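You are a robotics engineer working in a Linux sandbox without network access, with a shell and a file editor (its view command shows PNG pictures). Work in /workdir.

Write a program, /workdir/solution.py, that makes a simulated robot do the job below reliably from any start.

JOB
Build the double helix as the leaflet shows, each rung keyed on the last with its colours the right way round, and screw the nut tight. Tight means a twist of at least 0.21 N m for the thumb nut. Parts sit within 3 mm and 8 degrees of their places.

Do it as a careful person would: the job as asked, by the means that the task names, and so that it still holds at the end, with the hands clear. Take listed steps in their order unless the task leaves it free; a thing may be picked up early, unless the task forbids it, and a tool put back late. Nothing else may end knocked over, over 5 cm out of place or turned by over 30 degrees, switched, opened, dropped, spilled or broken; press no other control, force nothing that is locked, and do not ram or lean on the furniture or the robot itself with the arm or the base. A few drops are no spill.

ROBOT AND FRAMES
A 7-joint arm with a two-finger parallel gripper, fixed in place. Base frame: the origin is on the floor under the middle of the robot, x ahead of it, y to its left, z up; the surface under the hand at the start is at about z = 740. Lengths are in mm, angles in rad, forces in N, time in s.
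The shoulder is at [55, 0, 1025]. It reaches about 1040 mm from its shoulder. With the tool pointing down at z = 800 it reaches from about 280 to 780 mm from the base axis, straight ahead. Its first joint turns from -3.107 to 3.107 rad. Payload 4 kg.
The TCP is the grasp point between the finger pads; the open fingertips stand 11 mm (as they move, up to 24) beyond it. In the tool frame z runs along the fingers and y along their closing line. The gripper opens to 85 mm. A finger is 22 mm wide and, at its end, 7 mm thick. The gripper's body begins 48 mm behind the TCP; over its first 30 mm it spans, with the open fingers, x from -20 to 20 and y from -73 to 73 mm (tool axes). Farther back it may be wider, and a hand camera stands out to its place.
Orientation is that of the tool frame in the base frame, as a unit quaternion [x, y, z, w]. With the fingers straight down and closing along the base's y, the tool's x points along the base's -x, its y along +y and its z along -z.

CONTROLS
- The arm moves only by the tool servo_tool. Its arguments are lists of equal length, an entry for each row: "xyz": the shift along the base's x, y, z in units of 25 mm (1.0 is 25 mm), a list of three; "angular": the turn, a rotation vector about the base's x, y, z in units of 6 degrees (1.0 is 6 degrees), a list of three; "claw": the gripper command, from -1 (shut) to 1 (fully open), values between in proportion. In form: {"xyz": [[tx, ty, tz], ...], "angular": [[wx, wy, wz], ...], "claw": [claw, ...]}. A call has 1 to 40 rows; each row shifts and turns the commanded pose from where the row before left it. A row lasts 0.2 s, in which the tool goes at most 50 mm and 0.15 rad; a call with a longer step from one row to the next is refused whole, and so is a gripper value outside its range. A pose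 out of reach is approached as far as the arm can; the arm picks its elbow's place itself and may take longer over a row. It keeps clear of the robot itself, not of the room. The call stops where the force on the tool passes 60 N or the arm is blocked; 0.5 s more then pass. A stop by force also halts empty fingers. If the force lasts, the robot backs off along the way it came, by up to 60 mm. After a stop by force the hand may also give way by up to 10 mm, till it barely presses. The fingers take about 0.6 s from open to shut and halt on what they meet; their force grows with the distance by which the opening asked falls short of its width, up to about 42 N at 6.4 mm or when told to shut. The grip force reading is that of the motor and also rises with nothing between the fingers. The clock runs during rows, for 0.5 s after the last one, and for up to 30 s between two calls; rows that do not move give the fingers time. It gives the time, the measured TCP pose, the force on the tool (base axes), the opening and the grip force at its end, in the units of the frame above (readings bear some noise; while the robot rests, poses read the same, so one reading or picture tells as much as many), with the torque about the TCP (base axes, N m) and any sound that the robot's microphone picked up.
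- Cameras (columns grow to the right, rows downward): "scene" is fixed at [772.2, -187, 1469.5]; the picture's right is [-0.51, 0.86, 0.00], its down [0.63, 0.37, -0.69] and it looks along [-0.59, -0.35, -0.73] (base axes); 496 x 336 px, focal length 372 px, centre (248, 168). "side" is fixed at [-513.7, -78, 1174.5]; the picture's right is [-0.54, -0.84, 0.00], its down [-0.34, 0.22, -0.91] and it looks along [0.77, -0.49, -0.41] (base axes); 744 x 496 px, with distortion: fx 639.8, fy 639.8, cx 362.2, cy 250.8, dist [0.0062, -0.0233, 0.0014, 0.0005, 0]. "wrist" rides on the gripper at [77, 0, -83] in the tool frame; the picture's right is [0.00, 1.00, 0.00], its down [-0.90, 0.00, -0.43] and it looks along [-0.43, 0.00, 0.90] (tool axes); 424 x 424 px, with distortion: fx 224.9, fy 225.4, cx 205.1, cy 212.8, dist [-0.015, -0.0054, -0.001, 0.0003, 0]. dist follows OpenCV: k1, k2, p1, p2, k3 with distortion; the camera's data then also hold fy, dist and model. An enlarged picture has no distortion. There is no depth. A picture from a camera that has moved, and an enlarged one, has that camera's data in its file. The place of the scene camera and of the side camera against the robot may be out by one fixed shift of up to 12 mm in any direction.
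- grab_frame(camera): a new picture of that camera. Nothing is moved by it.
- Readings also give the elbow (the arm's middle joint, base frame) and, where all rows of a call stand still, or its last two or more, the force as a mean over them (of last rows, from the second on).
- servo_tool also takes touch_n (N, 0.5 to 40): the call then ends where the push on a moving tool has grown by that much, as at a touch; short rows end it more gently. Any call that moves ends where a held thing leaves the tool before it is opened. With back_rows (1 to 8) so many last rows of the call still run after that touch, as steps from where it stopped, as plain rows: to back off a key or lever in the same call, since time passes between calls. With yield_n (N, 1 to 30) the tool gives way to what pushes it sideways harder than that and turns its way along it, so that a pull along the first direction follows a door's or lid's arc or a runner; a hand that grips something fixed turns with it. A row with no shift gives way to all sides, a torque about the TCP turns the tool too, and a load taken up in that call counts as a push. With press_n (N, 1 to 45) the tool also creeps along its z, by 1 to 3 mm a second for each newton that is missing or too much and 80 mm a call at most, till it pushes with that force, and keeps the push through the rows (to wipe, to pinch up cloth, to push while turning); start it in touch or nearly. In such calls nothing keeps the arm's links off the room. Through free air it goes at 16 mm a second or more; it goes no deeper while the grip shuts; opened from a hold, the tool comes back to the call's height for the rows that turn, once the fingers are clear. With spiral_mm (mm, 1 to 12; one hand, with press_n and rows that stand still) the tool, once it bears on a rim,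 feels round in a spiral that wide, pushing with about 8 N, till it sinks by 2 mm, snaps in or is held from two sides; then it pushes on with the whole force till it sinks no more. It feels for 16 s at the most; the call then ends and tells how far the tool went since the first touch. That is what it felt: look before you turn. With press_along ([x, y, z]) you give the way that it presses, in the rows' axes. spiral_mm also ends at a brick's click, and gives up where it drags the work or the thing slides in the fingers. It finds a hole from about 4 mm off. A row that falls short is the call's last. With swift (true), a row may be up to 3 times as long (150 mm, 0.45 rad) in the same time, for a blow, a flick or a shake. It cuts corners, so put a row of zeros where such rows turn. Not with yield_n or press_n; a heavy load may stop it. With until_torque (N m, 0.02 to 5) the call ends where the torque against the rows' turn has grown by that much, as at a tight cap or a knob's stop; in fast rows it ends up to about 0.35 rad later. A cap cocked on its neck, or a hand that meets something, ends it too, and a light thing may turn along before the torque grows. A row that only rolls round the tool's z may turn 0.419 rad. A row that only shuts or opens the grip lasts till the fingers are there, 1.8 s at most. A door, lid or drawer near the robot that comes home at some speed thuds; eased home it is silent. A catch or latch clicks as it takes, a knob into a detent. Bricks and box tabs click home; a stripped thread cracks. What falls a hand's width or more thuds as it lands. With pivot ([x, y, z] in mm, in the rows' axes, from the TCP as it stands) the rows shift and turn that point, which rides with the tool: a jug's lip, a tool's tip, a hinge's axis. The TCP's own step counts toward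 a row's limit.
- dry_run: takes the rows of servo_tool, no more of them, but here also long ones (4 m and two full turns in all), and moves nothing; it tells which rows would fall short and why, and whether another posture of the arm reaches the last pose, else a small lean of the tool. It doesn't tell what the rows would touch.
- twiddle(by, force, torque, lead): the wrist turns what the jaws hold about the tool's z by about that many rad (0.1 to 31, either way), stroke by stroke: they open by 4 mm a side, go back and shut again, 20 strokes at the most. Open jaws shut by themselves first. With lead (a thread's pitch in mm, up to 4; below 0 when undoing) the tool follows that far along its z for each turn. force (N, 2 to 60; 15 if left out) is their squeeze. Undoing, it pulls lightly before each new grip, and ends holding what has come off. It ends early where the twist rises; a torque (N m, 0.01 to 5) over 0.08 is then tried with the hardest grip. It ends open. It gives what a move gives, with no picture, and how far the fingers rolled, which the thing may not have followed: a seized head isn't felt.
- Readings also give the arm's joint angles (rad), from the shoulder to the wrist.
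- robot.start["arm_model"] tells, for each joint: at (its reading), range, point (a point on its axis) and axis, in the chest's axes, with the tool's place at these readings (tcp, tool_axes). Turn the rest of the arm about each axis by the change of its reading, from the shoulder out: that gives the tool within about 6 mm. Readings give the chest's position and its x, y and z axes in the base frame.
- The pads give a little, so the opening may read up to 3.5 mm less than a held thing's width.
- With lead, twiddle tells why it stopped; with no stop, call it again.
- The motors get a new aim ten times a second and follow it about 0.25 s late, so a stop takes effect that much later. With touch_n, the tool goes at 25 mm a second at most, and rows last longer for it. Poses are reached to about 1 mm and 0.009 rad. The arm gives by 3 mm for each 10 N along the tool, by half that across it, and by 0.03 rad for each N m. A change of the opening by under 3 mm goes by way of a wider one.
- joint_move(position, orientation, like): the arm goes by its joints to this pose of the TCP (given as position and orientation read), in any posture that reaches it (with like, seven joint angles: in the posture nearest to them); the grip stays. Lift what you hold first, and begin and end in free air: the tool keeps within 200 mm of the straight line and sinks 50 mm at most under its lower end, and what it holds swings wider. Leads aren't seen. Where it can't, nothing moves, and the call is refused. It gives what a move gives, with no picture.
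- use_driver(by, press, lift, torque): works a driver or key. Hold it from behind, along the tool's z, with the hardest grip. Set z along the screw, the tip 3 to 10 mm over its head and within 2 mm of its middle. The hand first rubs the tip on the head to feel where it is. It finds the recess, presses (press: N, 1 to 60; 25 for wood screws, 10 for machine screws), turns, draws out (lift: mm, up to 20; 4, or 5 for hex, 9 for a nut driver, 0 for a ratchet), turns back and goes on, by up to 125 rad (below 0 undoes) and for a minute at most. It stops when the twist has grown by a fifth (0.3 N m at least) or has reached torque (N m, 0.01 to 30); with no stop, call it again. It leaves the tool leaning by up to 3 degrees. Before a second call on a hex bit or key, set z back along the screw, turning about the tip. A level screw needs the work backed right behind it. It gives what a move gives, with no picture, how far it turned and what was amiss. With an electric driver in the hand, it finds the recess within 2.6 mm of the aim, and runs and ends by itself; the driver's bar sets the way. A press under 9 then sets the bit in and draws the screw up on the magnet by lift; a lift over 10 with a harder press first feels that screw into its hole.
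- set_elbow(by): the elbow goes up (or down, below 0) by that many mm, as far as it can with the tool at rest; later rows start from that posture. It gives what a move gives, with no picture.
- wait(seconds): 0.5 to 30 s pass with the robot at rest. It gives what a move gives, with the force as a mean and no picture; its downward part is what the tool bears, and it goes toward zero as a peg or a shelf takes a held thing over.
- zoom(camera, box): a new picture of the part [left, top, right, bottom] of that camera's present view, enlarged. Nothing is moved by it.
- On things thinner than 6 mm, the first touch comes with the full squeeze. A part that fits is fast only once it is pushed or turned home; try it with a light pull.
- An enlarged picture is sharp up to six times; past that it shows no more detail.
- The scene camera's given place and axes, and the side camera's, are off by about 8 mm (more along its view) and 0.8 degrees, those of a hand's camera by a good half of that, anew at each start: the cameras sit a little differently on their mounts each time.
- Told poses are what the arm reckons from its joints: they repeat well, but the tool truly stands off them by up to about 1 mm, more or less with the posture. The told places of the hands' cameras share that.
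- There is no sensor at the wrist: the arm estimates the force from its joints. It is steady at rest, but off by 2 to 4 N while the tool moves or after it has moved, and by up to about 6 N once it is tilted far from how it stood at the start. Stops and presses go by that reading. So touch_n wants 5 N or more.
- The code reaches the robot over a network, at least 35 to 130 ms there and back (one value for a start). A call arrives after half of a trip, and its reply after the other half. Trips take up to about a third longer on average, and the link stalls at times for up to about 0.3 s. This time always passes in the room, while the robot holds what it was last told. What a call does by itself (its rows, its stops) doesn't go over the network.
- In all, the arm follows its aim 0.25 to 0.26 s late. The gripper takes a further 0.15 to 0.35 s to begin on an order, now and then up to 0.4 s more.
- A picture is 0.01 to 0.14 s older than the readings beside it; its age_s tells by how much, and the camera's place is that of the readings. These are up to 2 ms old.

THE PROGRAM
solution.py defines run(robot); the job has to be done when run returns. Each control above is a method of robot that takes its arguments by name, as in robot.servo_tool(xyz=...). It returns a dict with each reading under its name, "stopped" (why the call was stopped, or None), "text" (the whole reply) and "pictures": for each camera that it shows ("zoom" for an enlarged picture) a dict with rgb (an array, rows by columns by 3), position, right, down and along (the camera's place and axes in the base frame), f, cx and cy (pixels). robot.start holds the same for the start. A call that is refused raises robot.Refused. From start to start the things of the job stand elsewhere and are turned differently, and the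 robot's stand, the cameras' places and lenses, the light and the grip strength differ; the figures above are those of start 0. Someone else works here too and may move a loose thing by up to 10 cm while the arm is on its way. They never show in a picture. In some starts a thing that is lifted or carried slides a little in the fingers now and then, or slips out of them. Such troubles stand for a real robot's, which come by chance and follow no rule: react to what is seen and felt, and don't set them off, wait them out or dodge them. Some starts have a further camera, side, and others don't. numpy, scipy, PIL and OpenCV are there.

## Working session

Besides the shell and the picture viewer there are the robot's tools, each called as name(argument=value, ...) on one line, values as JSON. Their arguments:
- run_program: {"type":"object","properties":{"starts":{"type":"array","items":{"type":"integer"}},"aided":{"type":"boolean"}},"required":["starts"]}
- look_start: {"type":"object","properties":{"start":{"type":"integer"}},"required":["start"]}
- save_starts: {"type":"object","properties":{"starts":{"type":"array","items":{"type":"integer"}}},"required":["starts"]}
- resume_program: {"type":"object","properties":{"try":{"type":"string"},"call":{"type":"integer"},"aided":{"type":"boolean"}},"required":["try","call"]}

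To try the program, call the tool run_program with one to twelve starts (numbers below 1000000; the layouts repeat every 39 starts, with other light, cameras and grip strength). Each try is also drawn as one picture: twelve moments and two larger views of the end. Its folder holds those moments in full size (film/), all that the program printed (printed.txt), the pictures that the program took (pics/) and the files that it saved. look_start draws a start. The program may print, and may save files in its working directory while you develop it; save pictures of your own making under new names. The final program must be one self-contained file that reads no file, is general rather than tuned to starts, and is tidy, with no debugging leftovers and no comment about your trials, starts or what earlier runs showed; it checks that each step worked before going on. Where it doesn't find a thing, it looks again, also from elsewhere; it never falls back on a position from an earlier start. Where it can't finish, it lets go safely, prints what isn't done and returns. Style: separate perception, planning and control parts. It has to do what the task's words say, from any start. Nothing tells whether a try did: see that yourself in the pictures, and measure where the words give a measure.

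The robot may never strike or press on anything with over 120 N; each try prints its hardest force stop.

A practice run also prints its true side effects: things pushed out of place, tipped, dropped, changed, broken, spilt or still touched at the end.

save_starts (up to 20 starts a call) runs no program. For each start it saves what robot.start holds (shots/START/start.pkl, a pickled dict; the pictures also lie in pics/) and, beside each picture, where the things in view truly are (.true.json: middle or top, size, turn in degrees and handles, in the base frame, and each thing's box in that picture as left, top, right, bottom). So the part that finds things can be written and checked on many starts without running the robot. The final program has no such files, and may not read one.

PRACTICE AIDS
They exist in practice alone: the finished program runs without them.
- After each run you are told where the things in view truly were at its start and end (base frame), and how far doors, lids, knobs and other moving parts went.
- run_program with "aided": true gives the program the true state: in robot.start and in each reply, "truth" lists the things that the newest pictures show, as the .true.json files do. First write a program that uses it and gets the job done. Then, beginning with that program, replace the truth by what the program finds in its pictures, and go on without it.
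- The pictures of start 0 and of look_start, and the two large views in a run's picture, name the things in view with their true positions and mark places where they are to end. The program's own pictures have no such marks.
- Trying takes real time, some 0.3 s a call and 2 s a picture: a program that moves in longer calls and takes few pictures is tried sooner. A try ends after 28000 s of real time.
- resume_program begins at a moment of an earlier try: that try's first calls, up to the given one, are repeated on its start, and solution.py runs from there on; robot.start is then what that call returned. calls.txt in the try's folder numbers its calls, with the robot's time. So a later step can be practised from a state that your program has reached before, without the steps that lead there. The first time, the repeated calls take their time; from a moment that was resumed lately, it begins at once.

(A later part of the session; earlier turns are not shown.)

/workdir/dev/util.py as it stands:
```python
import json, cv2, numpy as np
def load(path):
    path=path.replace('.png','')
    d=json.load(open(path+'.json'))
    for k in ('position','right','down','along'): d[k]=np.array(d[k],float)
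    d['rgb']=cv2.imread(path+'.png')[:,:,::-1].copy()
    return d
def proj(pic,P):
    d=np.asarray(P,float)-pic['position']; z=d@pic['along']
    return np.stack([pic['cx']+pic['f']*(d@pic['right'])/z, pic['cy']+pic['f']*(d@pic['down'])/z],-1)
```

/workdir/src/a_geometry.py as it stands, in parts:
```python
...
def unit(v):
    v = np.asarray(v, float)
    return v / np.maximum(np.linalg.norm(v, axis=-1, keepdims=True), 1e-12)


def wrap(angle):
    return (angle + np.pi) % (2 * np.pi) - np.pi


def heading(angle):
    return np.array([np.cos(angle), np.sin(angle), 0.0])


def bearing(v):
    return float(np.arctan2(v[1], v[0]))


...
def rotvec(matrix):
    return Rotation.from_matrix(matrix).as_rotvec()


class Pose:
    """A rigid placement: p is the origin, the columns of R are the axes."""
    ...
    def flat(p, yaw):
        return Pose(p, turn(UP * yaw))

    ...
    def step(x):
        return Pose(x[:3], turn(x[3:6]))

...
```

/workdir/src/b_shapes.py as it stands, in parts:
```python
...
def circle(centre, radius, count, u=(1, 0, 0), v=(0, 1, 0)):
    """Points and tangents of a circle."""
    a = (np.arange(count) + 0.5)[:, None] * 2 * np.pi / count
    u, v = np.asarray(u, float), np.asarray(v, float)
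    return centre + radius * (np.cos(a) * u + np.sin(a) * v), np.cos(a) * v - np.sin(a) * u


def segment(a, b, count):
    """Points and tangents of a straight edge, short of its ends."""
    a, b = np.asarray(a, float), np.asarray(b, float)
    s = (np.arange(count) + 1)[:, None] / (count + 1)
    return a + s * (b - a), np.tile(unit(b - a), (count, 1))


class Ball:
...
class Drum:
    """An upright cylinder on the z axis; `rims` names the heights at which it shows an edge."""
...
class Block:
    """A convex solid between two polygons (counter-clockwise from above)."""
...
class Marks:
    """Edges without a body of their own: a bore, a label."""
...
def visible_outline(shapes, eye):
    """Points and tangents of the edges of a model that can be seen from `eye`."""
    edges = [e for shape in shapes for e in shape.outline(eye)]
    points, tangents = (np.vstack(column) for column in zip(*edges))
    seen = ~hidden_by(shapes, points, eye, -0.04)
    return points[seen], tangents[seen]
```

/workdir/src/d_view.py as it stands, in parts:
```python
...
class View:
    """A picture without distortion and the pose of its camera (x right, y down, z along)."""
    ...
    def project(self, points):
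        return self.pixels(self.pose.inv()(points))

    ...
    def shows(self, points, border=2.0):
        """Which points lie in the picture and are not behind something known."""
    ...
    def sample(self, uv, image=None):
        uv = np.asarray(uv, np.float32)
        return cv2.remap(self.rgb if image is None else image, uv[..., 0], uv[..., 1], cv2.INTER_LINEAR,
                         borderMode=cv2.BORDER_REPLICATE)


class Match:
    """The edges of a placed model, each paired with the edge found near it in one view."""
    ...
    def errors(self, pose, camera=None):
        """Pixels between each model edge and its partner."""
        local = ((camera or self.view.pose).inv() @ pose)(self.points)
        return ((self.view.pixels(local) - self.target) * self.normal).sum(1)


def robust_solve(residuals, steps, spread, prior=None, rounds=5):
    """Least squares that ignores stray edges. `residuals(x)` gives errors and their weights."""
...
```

View /workdir/dev/a.png

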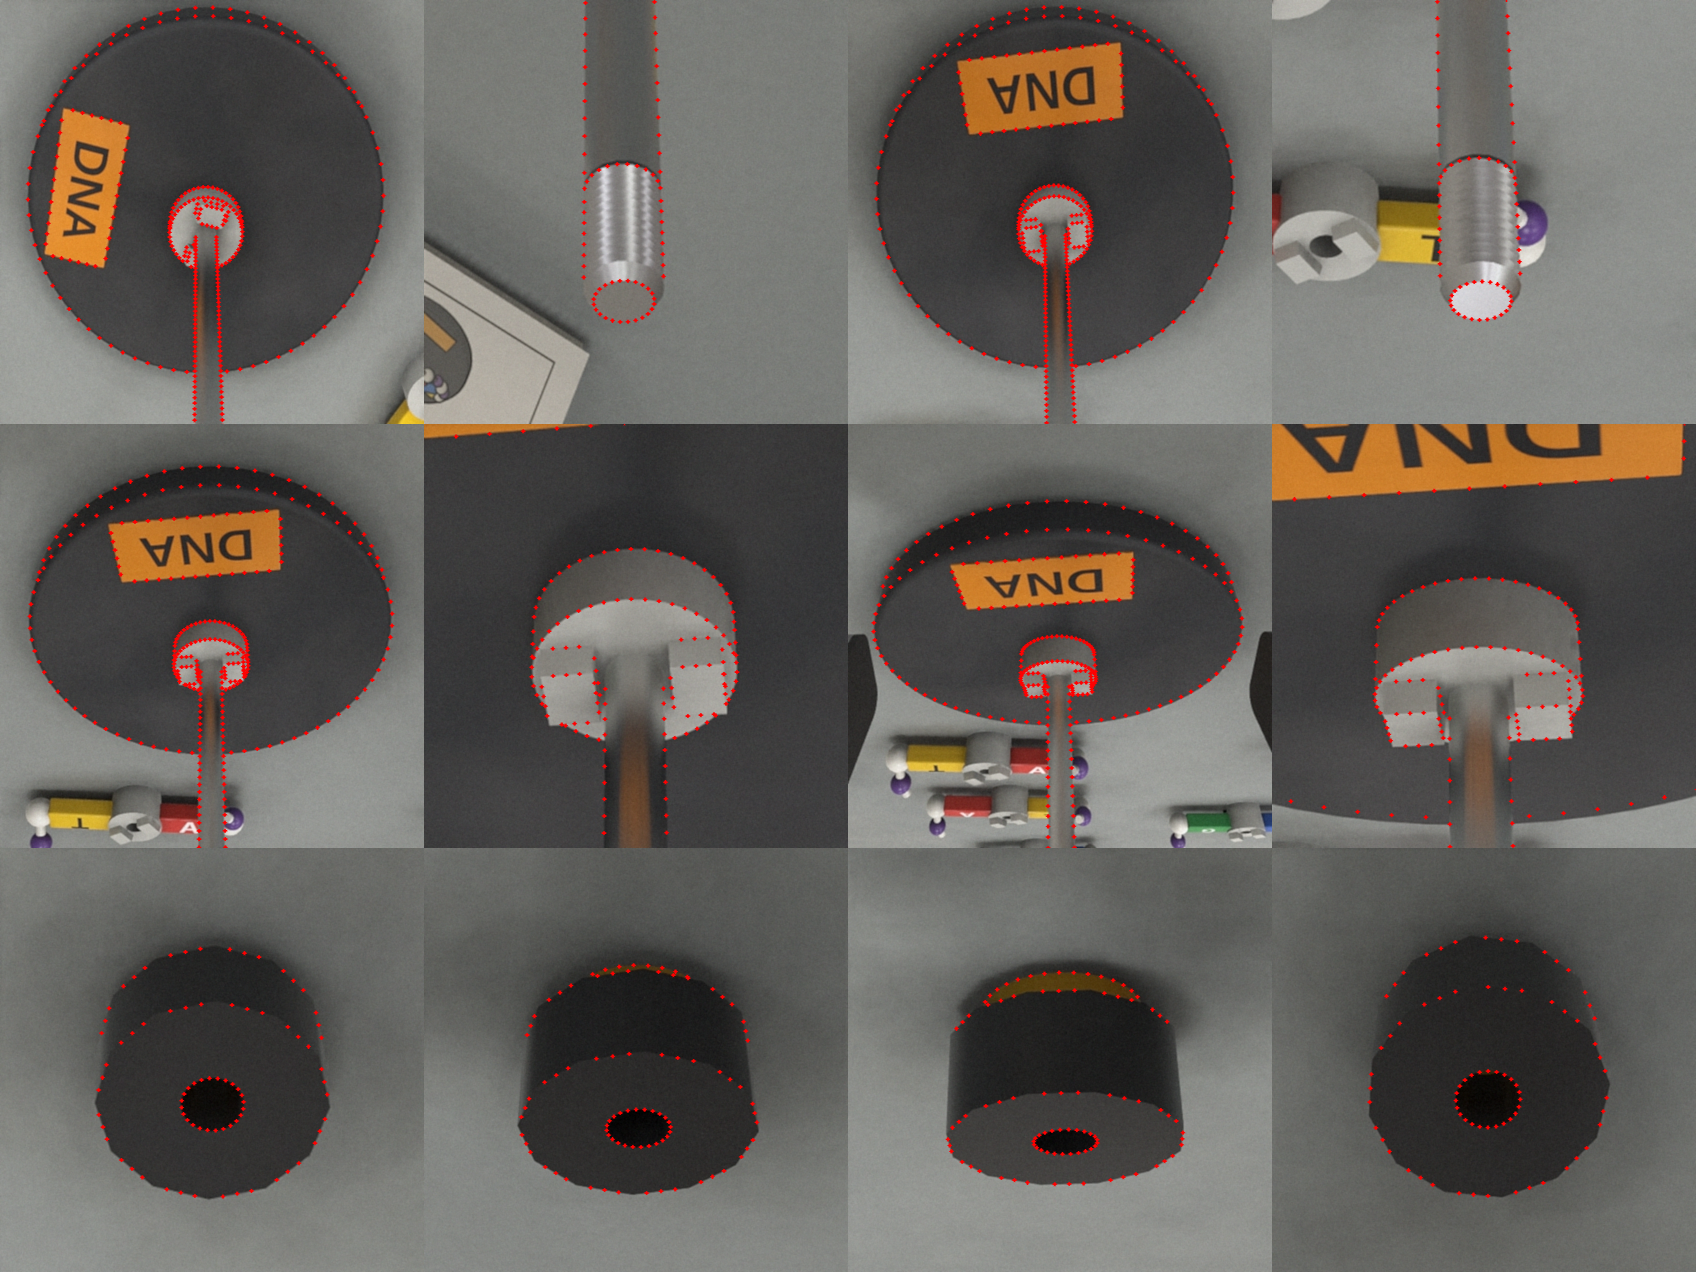

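```bash
cd /workdir; cat > src/0_head.py <<'EOF'
"""Build the double helix: ten keyed rungs on the stand's rod, then the thumb nut.

A rung is held by one arm with the hand leaning away from the rod, so that it can be
carried right down to its seat. All fine positions come from fitting models of the parts
to enlarged pictures of the wrist camera, which is first calibrated on the stand.

Lengths are in mm, angles in rad, forces in N.
"""

import itertools

import cv2
import numpy as np
from scipy import ndimage
from scipy.optimize import linear_sum_assignment
from scipy.spatial import ConvexHull
from scipy.spatial.transform import Rotation

# The leaflet: the colours of one strand from the bottom up. With the label toward the
# reader it starts on the right and turns anticlockwise, seen from above.
STRAND = ("red", "green", "yellow", "blue", "blue", "red", "green", "yellow", "red", "blue")
PARTNER = {"red": "yellow", "yellow": "red", "green": "blue", "blue": "green"}
TWIST = np.radians(36)

# The kit.
TABLE_Z = 740.0
HUB_HEIGHT = 17.0
ARM_WIDTH = 14.0
COLLAR_TOP = 26.0
KEY_HEIGHT = 4.0
ROD_TOP = 214.0
NUT_HEIGHT = 19.0
NUT_WIDTH = 31.0
NUT_SEAT = COLLAR_TOP + len(STRAND) * HUB_HEIGHT + KEY_HEIGHT
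THREAD_PITCH = 1.25

EDGE_CONTRAST = 0.012       # the weakest relative change per pixel that counts as an edge
EOF
cat > src/c_parts.py <<'EOF'
# --------------------------------------------------------------------------
# Perception: models of the parts and of the fingers
# --------------------------------------------------------------------------

WHITE_BALL = np.array([50.0, 0.0, 10.5])
PURPLE_BALL = np.array([49.5, 16.1, 19.0])
HALF_TURN = Pose.flat((0, 0, 0), np.pi)


def key_pair(height, yaw):
    return [Block.box((5.1, -6, height), (12.3, 6, height + KEY_HEIGHT), Pose.flat((0, 0, 0), yaw + half),
                      taper=1.2, counts=(3, 4, 3, 4), creases=True) for half in (0, np.pi)]


def rung_model():
    """Origin under the middle of the hub, x along the red or green arm."""
    shapes = [Drum(14.03, 0, HUB_HEIGHT, rims=(HUB_HEIGHT,), sides=6),
              Marks(circle(UP * HUB_HEIGHT, 4.46, 24))] + key_pair(HUB_HEIGHT, TWIST)
    next_white = Pose.flat(UP * HUB_HEIGHT, TWIST)(WHITE_BALL)
    for end in (Pose(), HALF_TURN):
        shapes += [Ball(end(WHITE_BALL), 7.5), Ball(end(PURPLE_BALL), 5.77),
                   Block.box((12, -6.9, 6), (45, 6.9, 15), end, counts=(12, 0, 12, 0))]
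        links = [WHITE_BALL + s * (PURPLE_BALL - WHITE_BALL) for s in (0.4, 0.55, 0.7)]
        links += [PURPLE_BALL + s * unit(next_white - PURPLE_BALL) for s in (5.5, 7.5)]
        shapes += [Ball(end(centre), 3.1, count=0) for centre in links]
    return shapes


def stand_model():
    """Origin under the middle of the base, the label toward -y."""
    label = [(-28, -60, 16.6), (28, -60, 16.6), (28, -36, 16.6), (-28, -36, 16.6)]
    return [Drum(69.8, 1.8, 14.2, rims=(1.8, 14.2), count=96),
            Marks(*[segment(label[i], label[(i + 1) % 4], (14, 7)[i % 2]) for i in range(4)]),
            Drum(14.03, 16, COLLAR_TOP, rims=(16, COLLAR_TOP), count=32, sides=3),
            Drum(3.97, COLLAR_TOP, 198.5, rims=(198.5,), count=24, sides=50),
            Drum(3.97, 198.5, ROD_TOP - 1.7, sides=10),
            Drum(3.0, ROD_TOP - 0.5, ROD_TOP, rims=(ROD_TOP,), count=24)] + key_pair(COLLAR_TOP, 0)


def nut_model():
    """Origin under the middle of the brass collar, x toward a corner of the knob."""
    corners = np.array([16 * heading(i * np.pi / 6) for i in range(12)])
    return [Block(corners + UP * 5, corners + UP * NUT_HEIGHT, counts=(4,) * 12, creases=True),
            Marks(circle(UP * NUT_HEIGHT, 4.24, 32)), Drum(11.5, 0, 5, rims=(0,), count=36)]


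def leaflet_point(across, up):
    """A point of the board; the origin is the middle of its foot, y points to the back."""
    return np.stack(np.broadcast_arrays(across, 0.589 * np.asarray(up), 0.808 * np.asarray(up)), -1).astype(float)


def leaflet_model():
    corners = leaflet_point([-210, 210, 210, -210], [2, 2, 327, 327])
    return [Marks(*[segment(corners[i], corners[(i + 1) % 4], 30) for i in range(4)])]


def leaflet_body(margin):
    x = 210 + margin
    return Block([(-x, -margin, 0), (x, -margin, 0), (x, 200, 0), (-x, 200, 0)],
                 [(-x, 193 - margin, 265 + margin), (x, 193 - margin, 265 + margin),
                  (x, 200, 265 + margin), (-x, 200, 265 + margin)])


def fingertip(opening):
    """How far the fingertips stand beyond the TCP."""
    return float(np.interp(opening, (0, 15, 35, 60, 85), (24.0, 23.9, 22.6, 18.5, 11.0)))


def finger_screens(opening, margin):
    """The parts of the hand that stand in the wrist camera's picture, in the tool frame."""
    inner, tip = max(opening / 2 - margin, 0), fingertip(opening) + margin
    shapes = [Block.box((-22, -45, -100), (22 + margin, 45, -45))]
    for side in (Pose(), HALF_TURN):
        shapes += [Block.box((-11 - margin, inner, tip - 42), (11 + margin, opening / 2 + 8 + margin, tip), side),
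                   Block.box((-9, inner + 4, tip - 42), (9 + margin, opening / 2 + 14 + margin, tip - 4), side),
                   Block.box((-20, inner + 1, -80), (20 + margin, 78, tip - 36), side)]
    return shapes


RUNG, STAND, NUT, LEAFLET = rung_model(), stand_model(), nut_model(), leaflet_model()


def seat(level):
    """Where the rung of that level belongs on the stand, x along the strand's own arm."""
    return Pose.flat(UP * (COLLAR_TOP + level * HUB_HEIGHT), level * TWIST)


def helix_screens(stand, levels):
    """The rungs that are already on the stand, as things that hide its edges."""
    solid = [Drum(15.5, 0, HUB_HEIGHT + KEY_HEIGHT + 1), Block.box((-59, -9, 2), (59, 9, 19))]
    solid += [Ball(end(PURPLE_BALL), 11, count=0) for end in (Pose(), HALF_TURN)]
    return [(solid, stand @ seat(level)) for level in range(levels)]
EOF
cat >> src/d_view.py <<'EOF'


def fit(views, shapes, start, reaches, slack):
    """Pull a model onto the edges in the views, searching ever closer (`reaches`, in mm).

    `slack` tells how far the model may leave `start` along and about its own axes.
    Returns the pose and the share of its outline that the pictures confirm.
    """
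    pose, stiffness = start, 1 / np.asarray(slack, float) ** 2
    for reach in reaches:
        matches = [m for m in (Match(view, shapes, pose, reach) for view in views) if len(m.points)]
        if sum(len(m.points) for m in matches) < 12:
            return pose, 0.0
        spread = np.concatenate([np.full(len(m.points), max(0.4 * reach * m.scale, 0.7)) for m in matches])
        weight = np.concatenate([m.weight for m in matches]) / spread
        away = start.inv() @ pose

        def residuals(x):
            return np.concatenate([m.errors(pose @ Pose.step(x)) for m in matches]), weight

        pose = pose @ Pose.step(robust_solve(residuals, [0.01] * 3 + [1e-4] * 3, spread,
                                             (stiffness, np.r_[away.p, rotvec(away.R)])))
    good = sum(int((np.abs(m.errors(pose)) < max(0.8, 0.18 * m.scale)).sum()) for m in matches)
    return pose, good / sum(m.expected for m in matches)
EOF
cat > src/e_detect.py <<'EOF'
# --------------------------------------------------------------------------
# Perception: finding things on the table
# --------------------------------------------------------------------------

HUES = {"red": (345, 12), "orange": (20, 38), "yellow": (38, 62), "green": (95, 165),
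        "blue": (200, 240), "purple": (252, 300)}
LYING = (30, 30, 0.3, 0.001, 0.001, 0.5)        # slack of a thing that lies flat on the table


class Colours:
    """Colour classes of a picture, with its grey tones as the measure of light and colour cast."""

    def __init__(self, rgb, valid):
        pixels = rgb[valid] if valid.sum() > 50 else rgb.reshape(-1, 3)
        greyish = pixels[(np.ptp(pixels, axis=1) < 0.3 * pixels.max(1)) & (pixels.mean(1) > 55)]
        grey = np.median(greyish if len(greyish) > 20 else pixels, axis=0) + 1e-3
        balanced = (rgb / grey).astype(np.float32)
        self.hue, self.saturation, self.value = cv2.split(cv2.cvtColor(balanced, cv2.COLOR_RGB2HSV))
        self.valid = valid

    def mask(self, name):
        low, high = HUES[name]
        return self.valid & ((self.hue - low) % 360 <= (high - low) % 360) \
            & (self.saturation > 0.3) & (self.value > 0.3)


class TableMap(Colours):
    """A view redrawn as seen from straight above, true to scale at height z."""

    CELL = 2.0

    def __init__(self, view, z, centre, radius):
        self.origin, self.z = np.asarray(centre[:2]) - radius, z
        ticks = np.arange(0, 2 * radius, self.CELL)
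        cells = np.stack(np.meshgrid(ticks, ticks), -1) / self.CELL
        points = self.place(cells)
        coarse = points[::3, ::3]
        valid = view.shows(coarse.reshape(-1, 3)).reshape(coarse.shape[:2])
        valid = np.repeat(np.repeat(valid, 3, 0), 3, 1)[:len(ticks), :len(ticks)]
        smooth = cv2.GaussianBlur(view.rgb, (0, 0), max(0.4 * self.CELL * view.f / (view.pose.p[2] - z), 0.3))
        super().__init__(view.sample(view.project(points), smooth), valid)

    def place(self, cells):
        xy = self.origin + np.asarray(cells, float) * self.CELL
        return np.concatenate([xy, np.full_like(xy[..., :1], self.z)], -1)

    def blobs(self, name, smallest, largest):
        """Middles of the patches of a colour whose area lies between the bounds."""
        mask = cv2.morphologyEx(self.mask(name).astype(np.uint8), cv2.MORPH_CLOSE, np.ones((4, 4), np.uint8))
        _, _, stats, middles = cv2.connectedComponentsWithStats(mask)
        area = stats[1:, cv2.CC_STAT_AREA] * self.CELL ** 2
        return list(self.place(middles[1:][(area > smallest) & (area < largest)] - 1))

    def ring_share(self, mask, inner, outer):
        """For each cell, the share of the ring around it that the mask covers, and the share in view."""
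        ticks = np.arange(-int(outer / self.CELL), int(outer / self.CELL) + 1) * self.CELL
        r = np.hypot(*np.meshgrid(ticks, ticks))
        ring = ((r >= inner) & (r <= outer)).astype(np.float32)
        covered, seen = (cv2.filter2D(m.astype(np.float32), -1, ring / ring.sum(), borderType=cv2.BORDER_CONSTANT)
                         for m in (mask & self.valid, self.valid))
        return covered / np.maximum(seen, 0.05), seen

    def peaks(self, score, least, apart):
        top = ndimage.maximum_filter(score, int(2 * apart / self.CELL))
        rows, columns = np.nonzero((score == top) & (score > least))
        found = []
        for i in np.argsort(-score[rows, columns]):
            p = self.place((columns[i], rows[i]))
            if all(np.linalg.norm(p - q) > apart for q in found):
                found.append(p)
        return found

    def share_near(self, mask, point, radius):
        rows, columns = np.ogrid[:mask.shape[0], :mask.shape[1]]
        cell = (point[:2] - self.origin) / self.CELL
        near = np.hypot(columns - cell[0], rows - cell[1]) * self.CELL <= radius
        return float(mask[near].mean()) if near.any() else 0.0


def find_rungs(view, table, centre, radius):
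    """(colour, pose, confidence) of each rung; the pose's x points along the arm of that colour."""
    chart, found = TableMap(view, table + 13, centre, radius), []
    for colour in ("red", "green"):
        others = chart.blobs(PARTNER[colour], 130, 1100)
        for a, b in itertools.product(chart.blobs(colour, 130, 1100), others):
            if 46 < np.linalg.norm(a - b) < 74:
                guess = Pose.flat((a + b) / 2 - UP * 13, bearing(a - b))
                found.append((colour, *fit([view], RUNG, guess, (4, 2.5, 1.5), LYING)))
    return found


def find_stand(view, table, centre, radius):
    """(pose, confidence) of each dark disc of the stand's size that bears an orange label."""
    chart, found = TableMap(view, table + 12, centre, radius), []
    dark = (chart.value < 0.68) & (chart.saturation < 0.35)
    rim, seen = chart.ring_share(dark, 58, 67)
    score = (rim - chart.ring_share(dark, 82, 92)[0]) * (seen > 0.55)
    rows, columns = np.nonzero(chart.mask("orange"))
    orange = chart.place(np.stack([columns, rows], 1))
    for p in chart.peaks(score, 0.35, 80)[:3]:
        r = np.linalg.norm(orange - p, axis=1)
        label = orange[(r > 30) & (r < 68)] - p
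        if len(label) * chart.CELL ** 2 < 120:
            continue
        yaw = bearing(np.median(label, axis=0)) + np.pi / 2
        guesses = [Pose.flat(p - UP * 12, yaw + d) for d in (0, -0.2, 0.2)]
        found.append(max((fit([view], STAND, g, (8, 5, 3, 2, 1.5), LYING) for g in guesses), key=lambda f: f[1]))
    return found


def find_nuts(view, table, centre, radius):
    """(pose, confidence) of each dark spot of the nut's size on bare table."""
    chart = TableMap(view, table + 12, centre, radius)
    dark = (chart.value < 0.62) & (chart.saturation < 0.4)
    bare = (chart.value > 0.66) & (chart.value < 1.3) & (chart.saturation < 0.2)
    core, seen = chart.ring_share(dark, 0, 13)
    around, seen_around = chart.ring_share(bare, 30, 40)
    score = np.minimum(core, around + 0.2) * (seen > 0.95) * (seen_around > 0.6)
    score = cv2.GaussianBlur(score + 0.3 * chart.ring_share(dark, 0, 24)[0] * (score > 0.6), (0, 0), 1.0)
    return [fit([view], NUT, Pose.flat(p - UP * 12, 0), (5, 3, 2), LYING) for p in chart.peaks(score, 0.8, 40)[:6]]


def leaflet_pattern():
    """Sample points on and before the leaflet, and how bright each is (1 is the bare table)."""
    paper = [leaflet_point(np.linspace(-195, 195, 9), 14), leaflet_point(np.linspace(-195, 195, 9), 108),
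             leaflet_point(-198, np.linspace(40, 280, 6)), leaflet_point(198, np.linspace(40, 280, 6)),
             leaflet_point(np.linspace(140, 195, 3), 310)]
    ink = leaflet_point([-164, -164, 25, 25, 138, 118, 158, 138, 138], [222, 214, 30, 50, 50, 50, 50, 30, 70])
    table = [(x, -16, 0) for x in np.linspace(-195, 195, 9)] + [(x, y, 0) for x in (-230, 230) for y in (-5, 12)]
    points = np.vstack(paper + [ink, table])
    return points, np.repeat([1.4, 0.55, 1.0], [sum(map(len, paper)), len(ink), len(table)])


def find_leaflet(views, table, centre, radius):
    """The pose at which the leaflet's pattern agrees best with the views, and how well."""
    points, expected = leaflet_pattern()
    lights = []
    for view in views:
        colours = Colours(view.rgb, np.ones(view.rgb.shape[:2], bool))
        lights.append(cv2.GaussianBlur(colours.value * (1 - colours.saturation), (0, 0), view.f / 250))

    def agreement(places, yaw):
        total, votes = np.zeros(len(places)), np.zeros(len(places))
        world = (places[:, None] + Pose.flat((0, 0, 0), yaw)(points)).reshape(-1, 3)
        for view, light in zip(views, lights):
            seen = view.shows(world).reshape(len(places), -1).astype(np.float32)
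            seen *= ((view.pose.p - places) @ Pose.flat((0, 0, 0), yaw)((0, -0.808, 0.589)) > 50)[:, None]
            value = view.sample(view.project(world).reshape(len(places), -1, 2), light)
            n = seen.sum(1, keepdims=True) + 1e-6
            a, b = ((v - (v * seen).sum(1, keepdims=True) / n) * seen for v in (value, expected[None]))
            share = n[:, 0] / len(points)
            weight = share * (share > 0.5)
            total += weight * (a * b).sum(1) / np.sqrt(((a * a).sum(1) + 0.1) * ((b * b).sum(1) + 0.1))
            votes += weight
        return total / (votes + 0.25)

    def best_of(middle, span, step, yaws):
        ticks = np.arange(-span, span + step / 2, step)
        places = np.array([(middle[0] + x, middle[1] + y, table) for x in ticks for y in ticks])
        scores = [agreement(places, yaw) for yaw in yaws]
        return sorted(((s.max(), places[s.argmax()], yaw) for s, yaw in zip(scores, yaws)), key=lambda c: -c[0])

    rough = best_of(centre, radius, 16, np.arange(0, 2 * np.pi, 0.09))[:5]
    score, place, yaw = max((best_of(p, 18, 3, yaw + np.arange(-0.09, 0.1, 0.015))[0] for _, p, yaw in rough),
                            key=lambda c: c[0])
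    return Pose.flat(place, yaw), float(score)
EOF
cat > dev/boot.py <<'EOF'
import sys,glob,json,pickle,time
sys.path.insert(0,'/workdir/dev')
from util import load
for _f in sorted(glob.glob('/workdir/src/*.py')): exec(compile(open(_f).read(),_f,'exec'))
np.set_printoptions(suppress=True,precision=2,linewidth=200)
def draw(view,S,pose,k=1,im=None,col=(0,0,255)):
    if im is None: im=cv2.resize(view.rgb[:,:,::-1].astype(np.uint8),None,fx=k,fy=k,interpolation=cv2.INTER_CUBIC)
    P,_=visible_outline(S,pose.inv()(view.pose.p)); P=pose(P); P=P[view.shows(P)]
    for u in view.project(P): cv2.circle(im,tuple(np.round((u+.5)*k*8-4).astype(int)),9,col,-1,cv2.LINE_AA,3)
    return im
def truth(i):
    T={}
    for f in glob.glob(f'/workdir/shots/{i}/pics/*.true.json'):
        for t in json.load(open(f))['things']: T[(t['name'],tuple(t['centre']))]=t
    return list(T.values())
EOF
cat > dev/t_detect.py <<'EOF'
from boot import *
for i in range(20):
    s=pickle.load(open(f'shots/{i}/start.pkl','rb')); T=truth(i)
    tool=Pose(s['position'],Rotation.from_quat(s['orientation']).as_matrix())
    st=[t for t in T if 'stand' in t['name']][0]
    for cam in ('scene','wrist'):
        t0=time.time()
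        v=View(s['pictures'][cam],screens=[(finger_screens(85,8),tool)] if cam=='wrist' else [])
        def err(name,p,yaw=None):
            t=min([t for t in T if name in t['name']],key=lambda t:np.linalg.norm(np.array(t['centre'][:2])-p.p[:2]))
            return np.linalg.norm(np.array(t['centre'][:2])-p.p[:2]), np.degrees(wrap(p.yaw-np.radians(t['yaw'])))
        R=find_rungs(v,740,(150,-250),850); S=find_stand(v,740,(150,-250),850); N=find_nuts(v,740,(150,-250),850)
        E=[(*err(c,p),q) for c,p,q in R]; good=[e for e in E if e[0]<35 and abs(e[1])<10]
        print(i,cam,'rungs',len(good),'q>=%.2f'%min([e[2] for e in good]+[1]),'false',['%.2f'%e[2] for e in E if e not in good],'stand',['%.0f %.0f q%.2f'%(*err('stand',p),q) for p,q in S],'nut',['%.0f q%.2f'%(err('nut',p)[0],q) for p,q in N],end=' ')
        if cam=='scene':
            L,q=find_leaflet([v],740,st['centre'],450); c=L((0,96.5,0))
            print('leaf',c[:2].round(),round(np.degrees(L.yaw)),'%.2f'%q,[(t['centre'][:2],t['yaw']) for t in T if 'helix leaf' in t['name']],end='')
        print(' %.1fs'%(time.time()-t0))
EOF
python3 dev/t_detect.py
```

```text
0 scene rungs 6 q>=0.60 false ['0.43', '0.72', '0.70', '0.55'] stand ['34 16 q0.65'] nut ['36 q0.81', '422 q0.43', '874 q0.39', '811 q0.46', '208 q0.45', '1030 q0.49'] leaf [ 107. -783.] 168 0.68 [([68.0, -816.0], 166.0)] 2.6s
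0 wrist rungs 6 q>=0.68 false ['0.30'] stand ['4 7 q0.49', '395 126 q0.41'] nut ['207 q0.43', '291 q0.27', '586 q0.39']  1.0s
1 scene rungs 7 q>=0.71 false ['0.72', '0.76', '0.77'] stand ['32 0 q0.76'] nut ['39 q0.81', '371 q0.37', '247 q0.24', '546 q0.61', '559 q0.44', '332 q0.37'] leaf [  92. -790.] 168 0.71 [] 2.3s
1 wrist rungs 5 q>=0.70 false [] stand [] nut ['9 q0.72']  0.8s
2 scene rungs 10 q>=0.66 false ['0.43'] stand ['19 -16 q0.60', '492 -57 q0.41'] nut ['21 q0.78', '1030 q0.47', '869 q0.47', '337 q0.37', '227 q0.54', '1032 q0.49'] leaf [ 111. -826.] -171 0.64 [] 2.3s
2 wrist rungs 5 q>=0.62 false [] stand ['3 -1 q0.80', '531 -3 q0.33'] nut ['243 q0.30', '353 q0.24', '334 q0.36']  0.9s
3 scene rungs 9 q>=0.67 false ['0.48'] stand ['7 -1 q0.87'] nut ['5 q0.88', '766 q0.42', '708 q0.47', '368 q0.46', '294 q0.25', '396 q0.43'] leaf [ 175. -858.] 173 0.70 [] 2.4s
3 wrist rungs 5 q>=0.65 false [] stand ['6 0 q0.81'] nut ['308 q0.12', '323 q0.28', '402 q0.35', '731 q0.28', '674 q0.14']  0.9s
4 scene rungs 8 q>=0.56 false [] stand ['7 0 q0.75'] nut ['8 q0.85', '405 q0.29', '410 q0.36', '347 q0.24', '334 q0.23', '574 q0.47'] leaf [ 819. -471.] -147 0.64 [] 2.1s
4 wrist rungs 2 q>=0.76 false [] stand [] nut []  0.7s
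5 scene rungs 9 q>=0.61 false ['0.53'] stand ['14 2 q0.78', '548 -53 q0.21'] nut ['13 q0.46', '346 q0.42', '433 q0.37', '330 q0.49', '280 q0.30', '410 q0.27'] leaf [ 601. -505.] -143 0.70 [([586.0, -519.0], -145.0)] 2.3s
5 wrist rungs 8 q>=0.69 false [] stand ['10 4 q0.37'] nut ['497 q0.21', '355 q0.23', '284 q0.22']  0.9s
6 scene rungs 9 q>=0.51 false [] stand ['17 -1 q0.72'] nut ['16 q0.68', '782 q0.62', '396 q0.36', '356 q0.36', '331 q0.40', '139 q0.68'] leaf [ 325. -767.] -165 0.69 [] 2.3s
6 wrist rungs 4 q>=0.52 false [] stand ['334 83 q0.34'] nut ['334 q0.36', '342 q0.29', '378 q0.30']  0.9s
7 scene rungs 10 q>=0.67 false ['0.38'] stand ['2 -1 q0.81'] nut ['117 q0.52', '153 q0.50', '156 q0.36', '378 q0.34', '335 q0.32', '183 q0.36'] leaf [ 292. -792.] 175 0.53 [([284.0, -801.0], 173.0)] 2.2s
7 wrist rungs 6 q>=0.57 false [] stand ['3 1 q0.57', '291 162 q0.27'] nut ['410 q0.17', '342 q0.20']  0.9s
8 scene rungs 10 q>=0.48 false [] stand ['4 0 q0.78'] nut ['4 q0.62', '461 q0.40', '318 q0.50', '230 q0.52', '311 q0.44', '376 q0.40'] leaf [  87. -860.] -163 0.71 [] 2.3s
8 wrist rungs 4 q>=0.66 false [] stand ['2 2 q0.64', '346 178 q0.16', '459 -156 q0.33'] nut ['194 q0.23', '178 q0.23', '267 q0.23']  1.0s
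9 scene rungs 10 q>=0.73 false ['0.44'] stand ['9 2 q0.77'] nut ['16 q0.77', '389 q0.46', '352 q0.23', '404 q0.55', '443 q0.43', '523 q0.37'] leaf [ 639. -430.] -133 0.72 [([651.0, -443.0], -135.0)] 2.3s
9 wrist rungs 6 q>=0.73 false [] stand ['1 -0 q0.70'] nut ['448 q0.30', '414 q0.25', '326 q0.27', '332 q0.46']  0.9s
10 scene rungs 9 q>=0.59 false [] stand ['30 9 q0.51', '521 128 q0.37'] nut ['25 q0.62', '303 q0.38', '329 q0.47', '390 q0.46', '257 q0.71'] leaf [ 735. -497.] -143 0.70 [] 2.4s
10 wrist rungs 2 q>=0.71 false [] stand ['460 132 q0.28'] nut ['290 q0.31']  0.8s
11 scene rungs 10 q>=0.60 false ['0.39'] stand ['25 2 q0.61'] nut ['213 q0.53', '32 q0.59', '219 q0.48', '162 q0.56', '843 q0.17', '348 q0.19'] leaf [  42. -888.] -180 0.66 [] 2.3s
11 wrist rungs 2 q>=0.73 false [] stand ['3 0 q0.74'] nut ['334 q0.49', '394 q0.22']  0.8s
12 scene rungs 10 q>=0.71 false [] stand ['9 1 q0.75'] nut ['12 q0.94', '1062 q0.55', '974 q0.55', '333 q0.44', '1166 q0.45', '308 q0.42'] leaf [ 295. -850.] 173 0.72 [] 2.3s
12 wrist rungs 6 q>=0.54 false [] stand ['405 -64 q0.19'] nut ['322 q0.26']  0.9s
13 scene rungs 9 q>=0.51 false ['0.48', '0.50'] stand ['16 -7 q0.48'] nut ['241 q0.50', '22 q0.50', '54 q0.43', '734 q0.45', '672 q0.19', '363 q0.40'] leaf [  84. -824.] 176 0.71 [] 2.3s
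13 wrist rungs 7 q>=0.32 false [] stand ['4 -1 q0.73', '225 152 q0.22'] nut ['572 q0.17', '376 q0.12', '669 q0.21', '362 q0.10', '465 q0.32']  1.0s
14 scene rungs 10 q>=0.47 false ['0.57'] stand ['6 -2 q0.79'] nut ['571 q0.59', '10 q0.60', '348 q0.49', '309 q0.54', '141 q0.39', '457 q0.50'] leaf [ 519. -613.] -136 0.73 [] 2.4s
14 wrist rungs 4 q>=0.74 false [] stand ['384 -178 q0.39'] nut ['3 q0.95', '336 q0.24', '311 q0.29', '346 q0.34']  0.9s
15 scene rungs 10 q>=0.63 false [] stand ['7 0 q0.78'] nut ['7 q0.94', '337 q0.44', '327 q0.38', '730 q0.48', '695 q0.47', '245 q0.32'] leaf [ 225. -914.] -178 0.70 [] 2.3s
15 wrist rungs 4 q>=0.65 false [] stand [] nut ['494 q0.36']  0.8s
16 scene rungs 10 q>=0.54 false [] stand ['9 -1 q0.84', '870 93 q0.46'] nut ['7 q0.92', '405 q0.21', '904 q0.37', '292 q0.38', '954 q0.42', '327 q0.34'] leaf [ 240. -823.] 165 0.65 [] 2.4s
16 wrist rungs 4 q>=0.57 false [] stand ['20 3 q0.49', '378 66 q0.34'] nut ['336 q0.27', '377 q0.37', '434 q0.21']  1.0s
17 scene rungs 10 q>=0.63 false ['0.34'] stand ['18 1 q0.75', '446 -84 q0.33'] nut ['20 q0.62', '478 q0.29', '392 q0.33', '362 q0.33', '475 q0.38', '482 q0.38'] leaf [ 751. -452.] -131 0.73 [] 2.5s
17 wrist rungs 5 q>=0.74 false [] stand ['9 1 q0.50'] nut ['3 q0.94', '384 q0.29', '335 q0.26', '440 q0.29']  1.0s
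18 scene rungs 7 q>=0.60 false [] stand ['28 1 q0.72', '562 158 q0.30'] nut ['27 q0.73', '417 q0.46', '392 q0.43', '313 q0.39', '801 q0.28', '878 q0.29'] leaf [ 117. -790.] 169 0.67 [([87.0, -797.0], 167.0)] 2.5s
18 wrist rungs 5 q>=0.67 false ['0.39'] stand ['6 1 q0.80', '393 131 q0.36'] nut ['366 q0.40', '751 q0.45', '460 q0.29', '439 q0.32']  1.0s
19 scene rungs 10 q>=0.48 false [] stand ['13 2 q0.80'] nut ['898 q0.49', '11 q0.96', '928 q0.46', '1278 q0.45', '1112 q0.42', '1142 q0.39'] leaf [ 286. -843.] -171 0.73 [] 2.4s
19 wrist rungs 6 q>=0.68 false ['0.29'] stand ['3 0 q0.80'] nut ['335 q0.15', '344 q0.27', '393 q0.23', '434 q0.14']  0.9s
```

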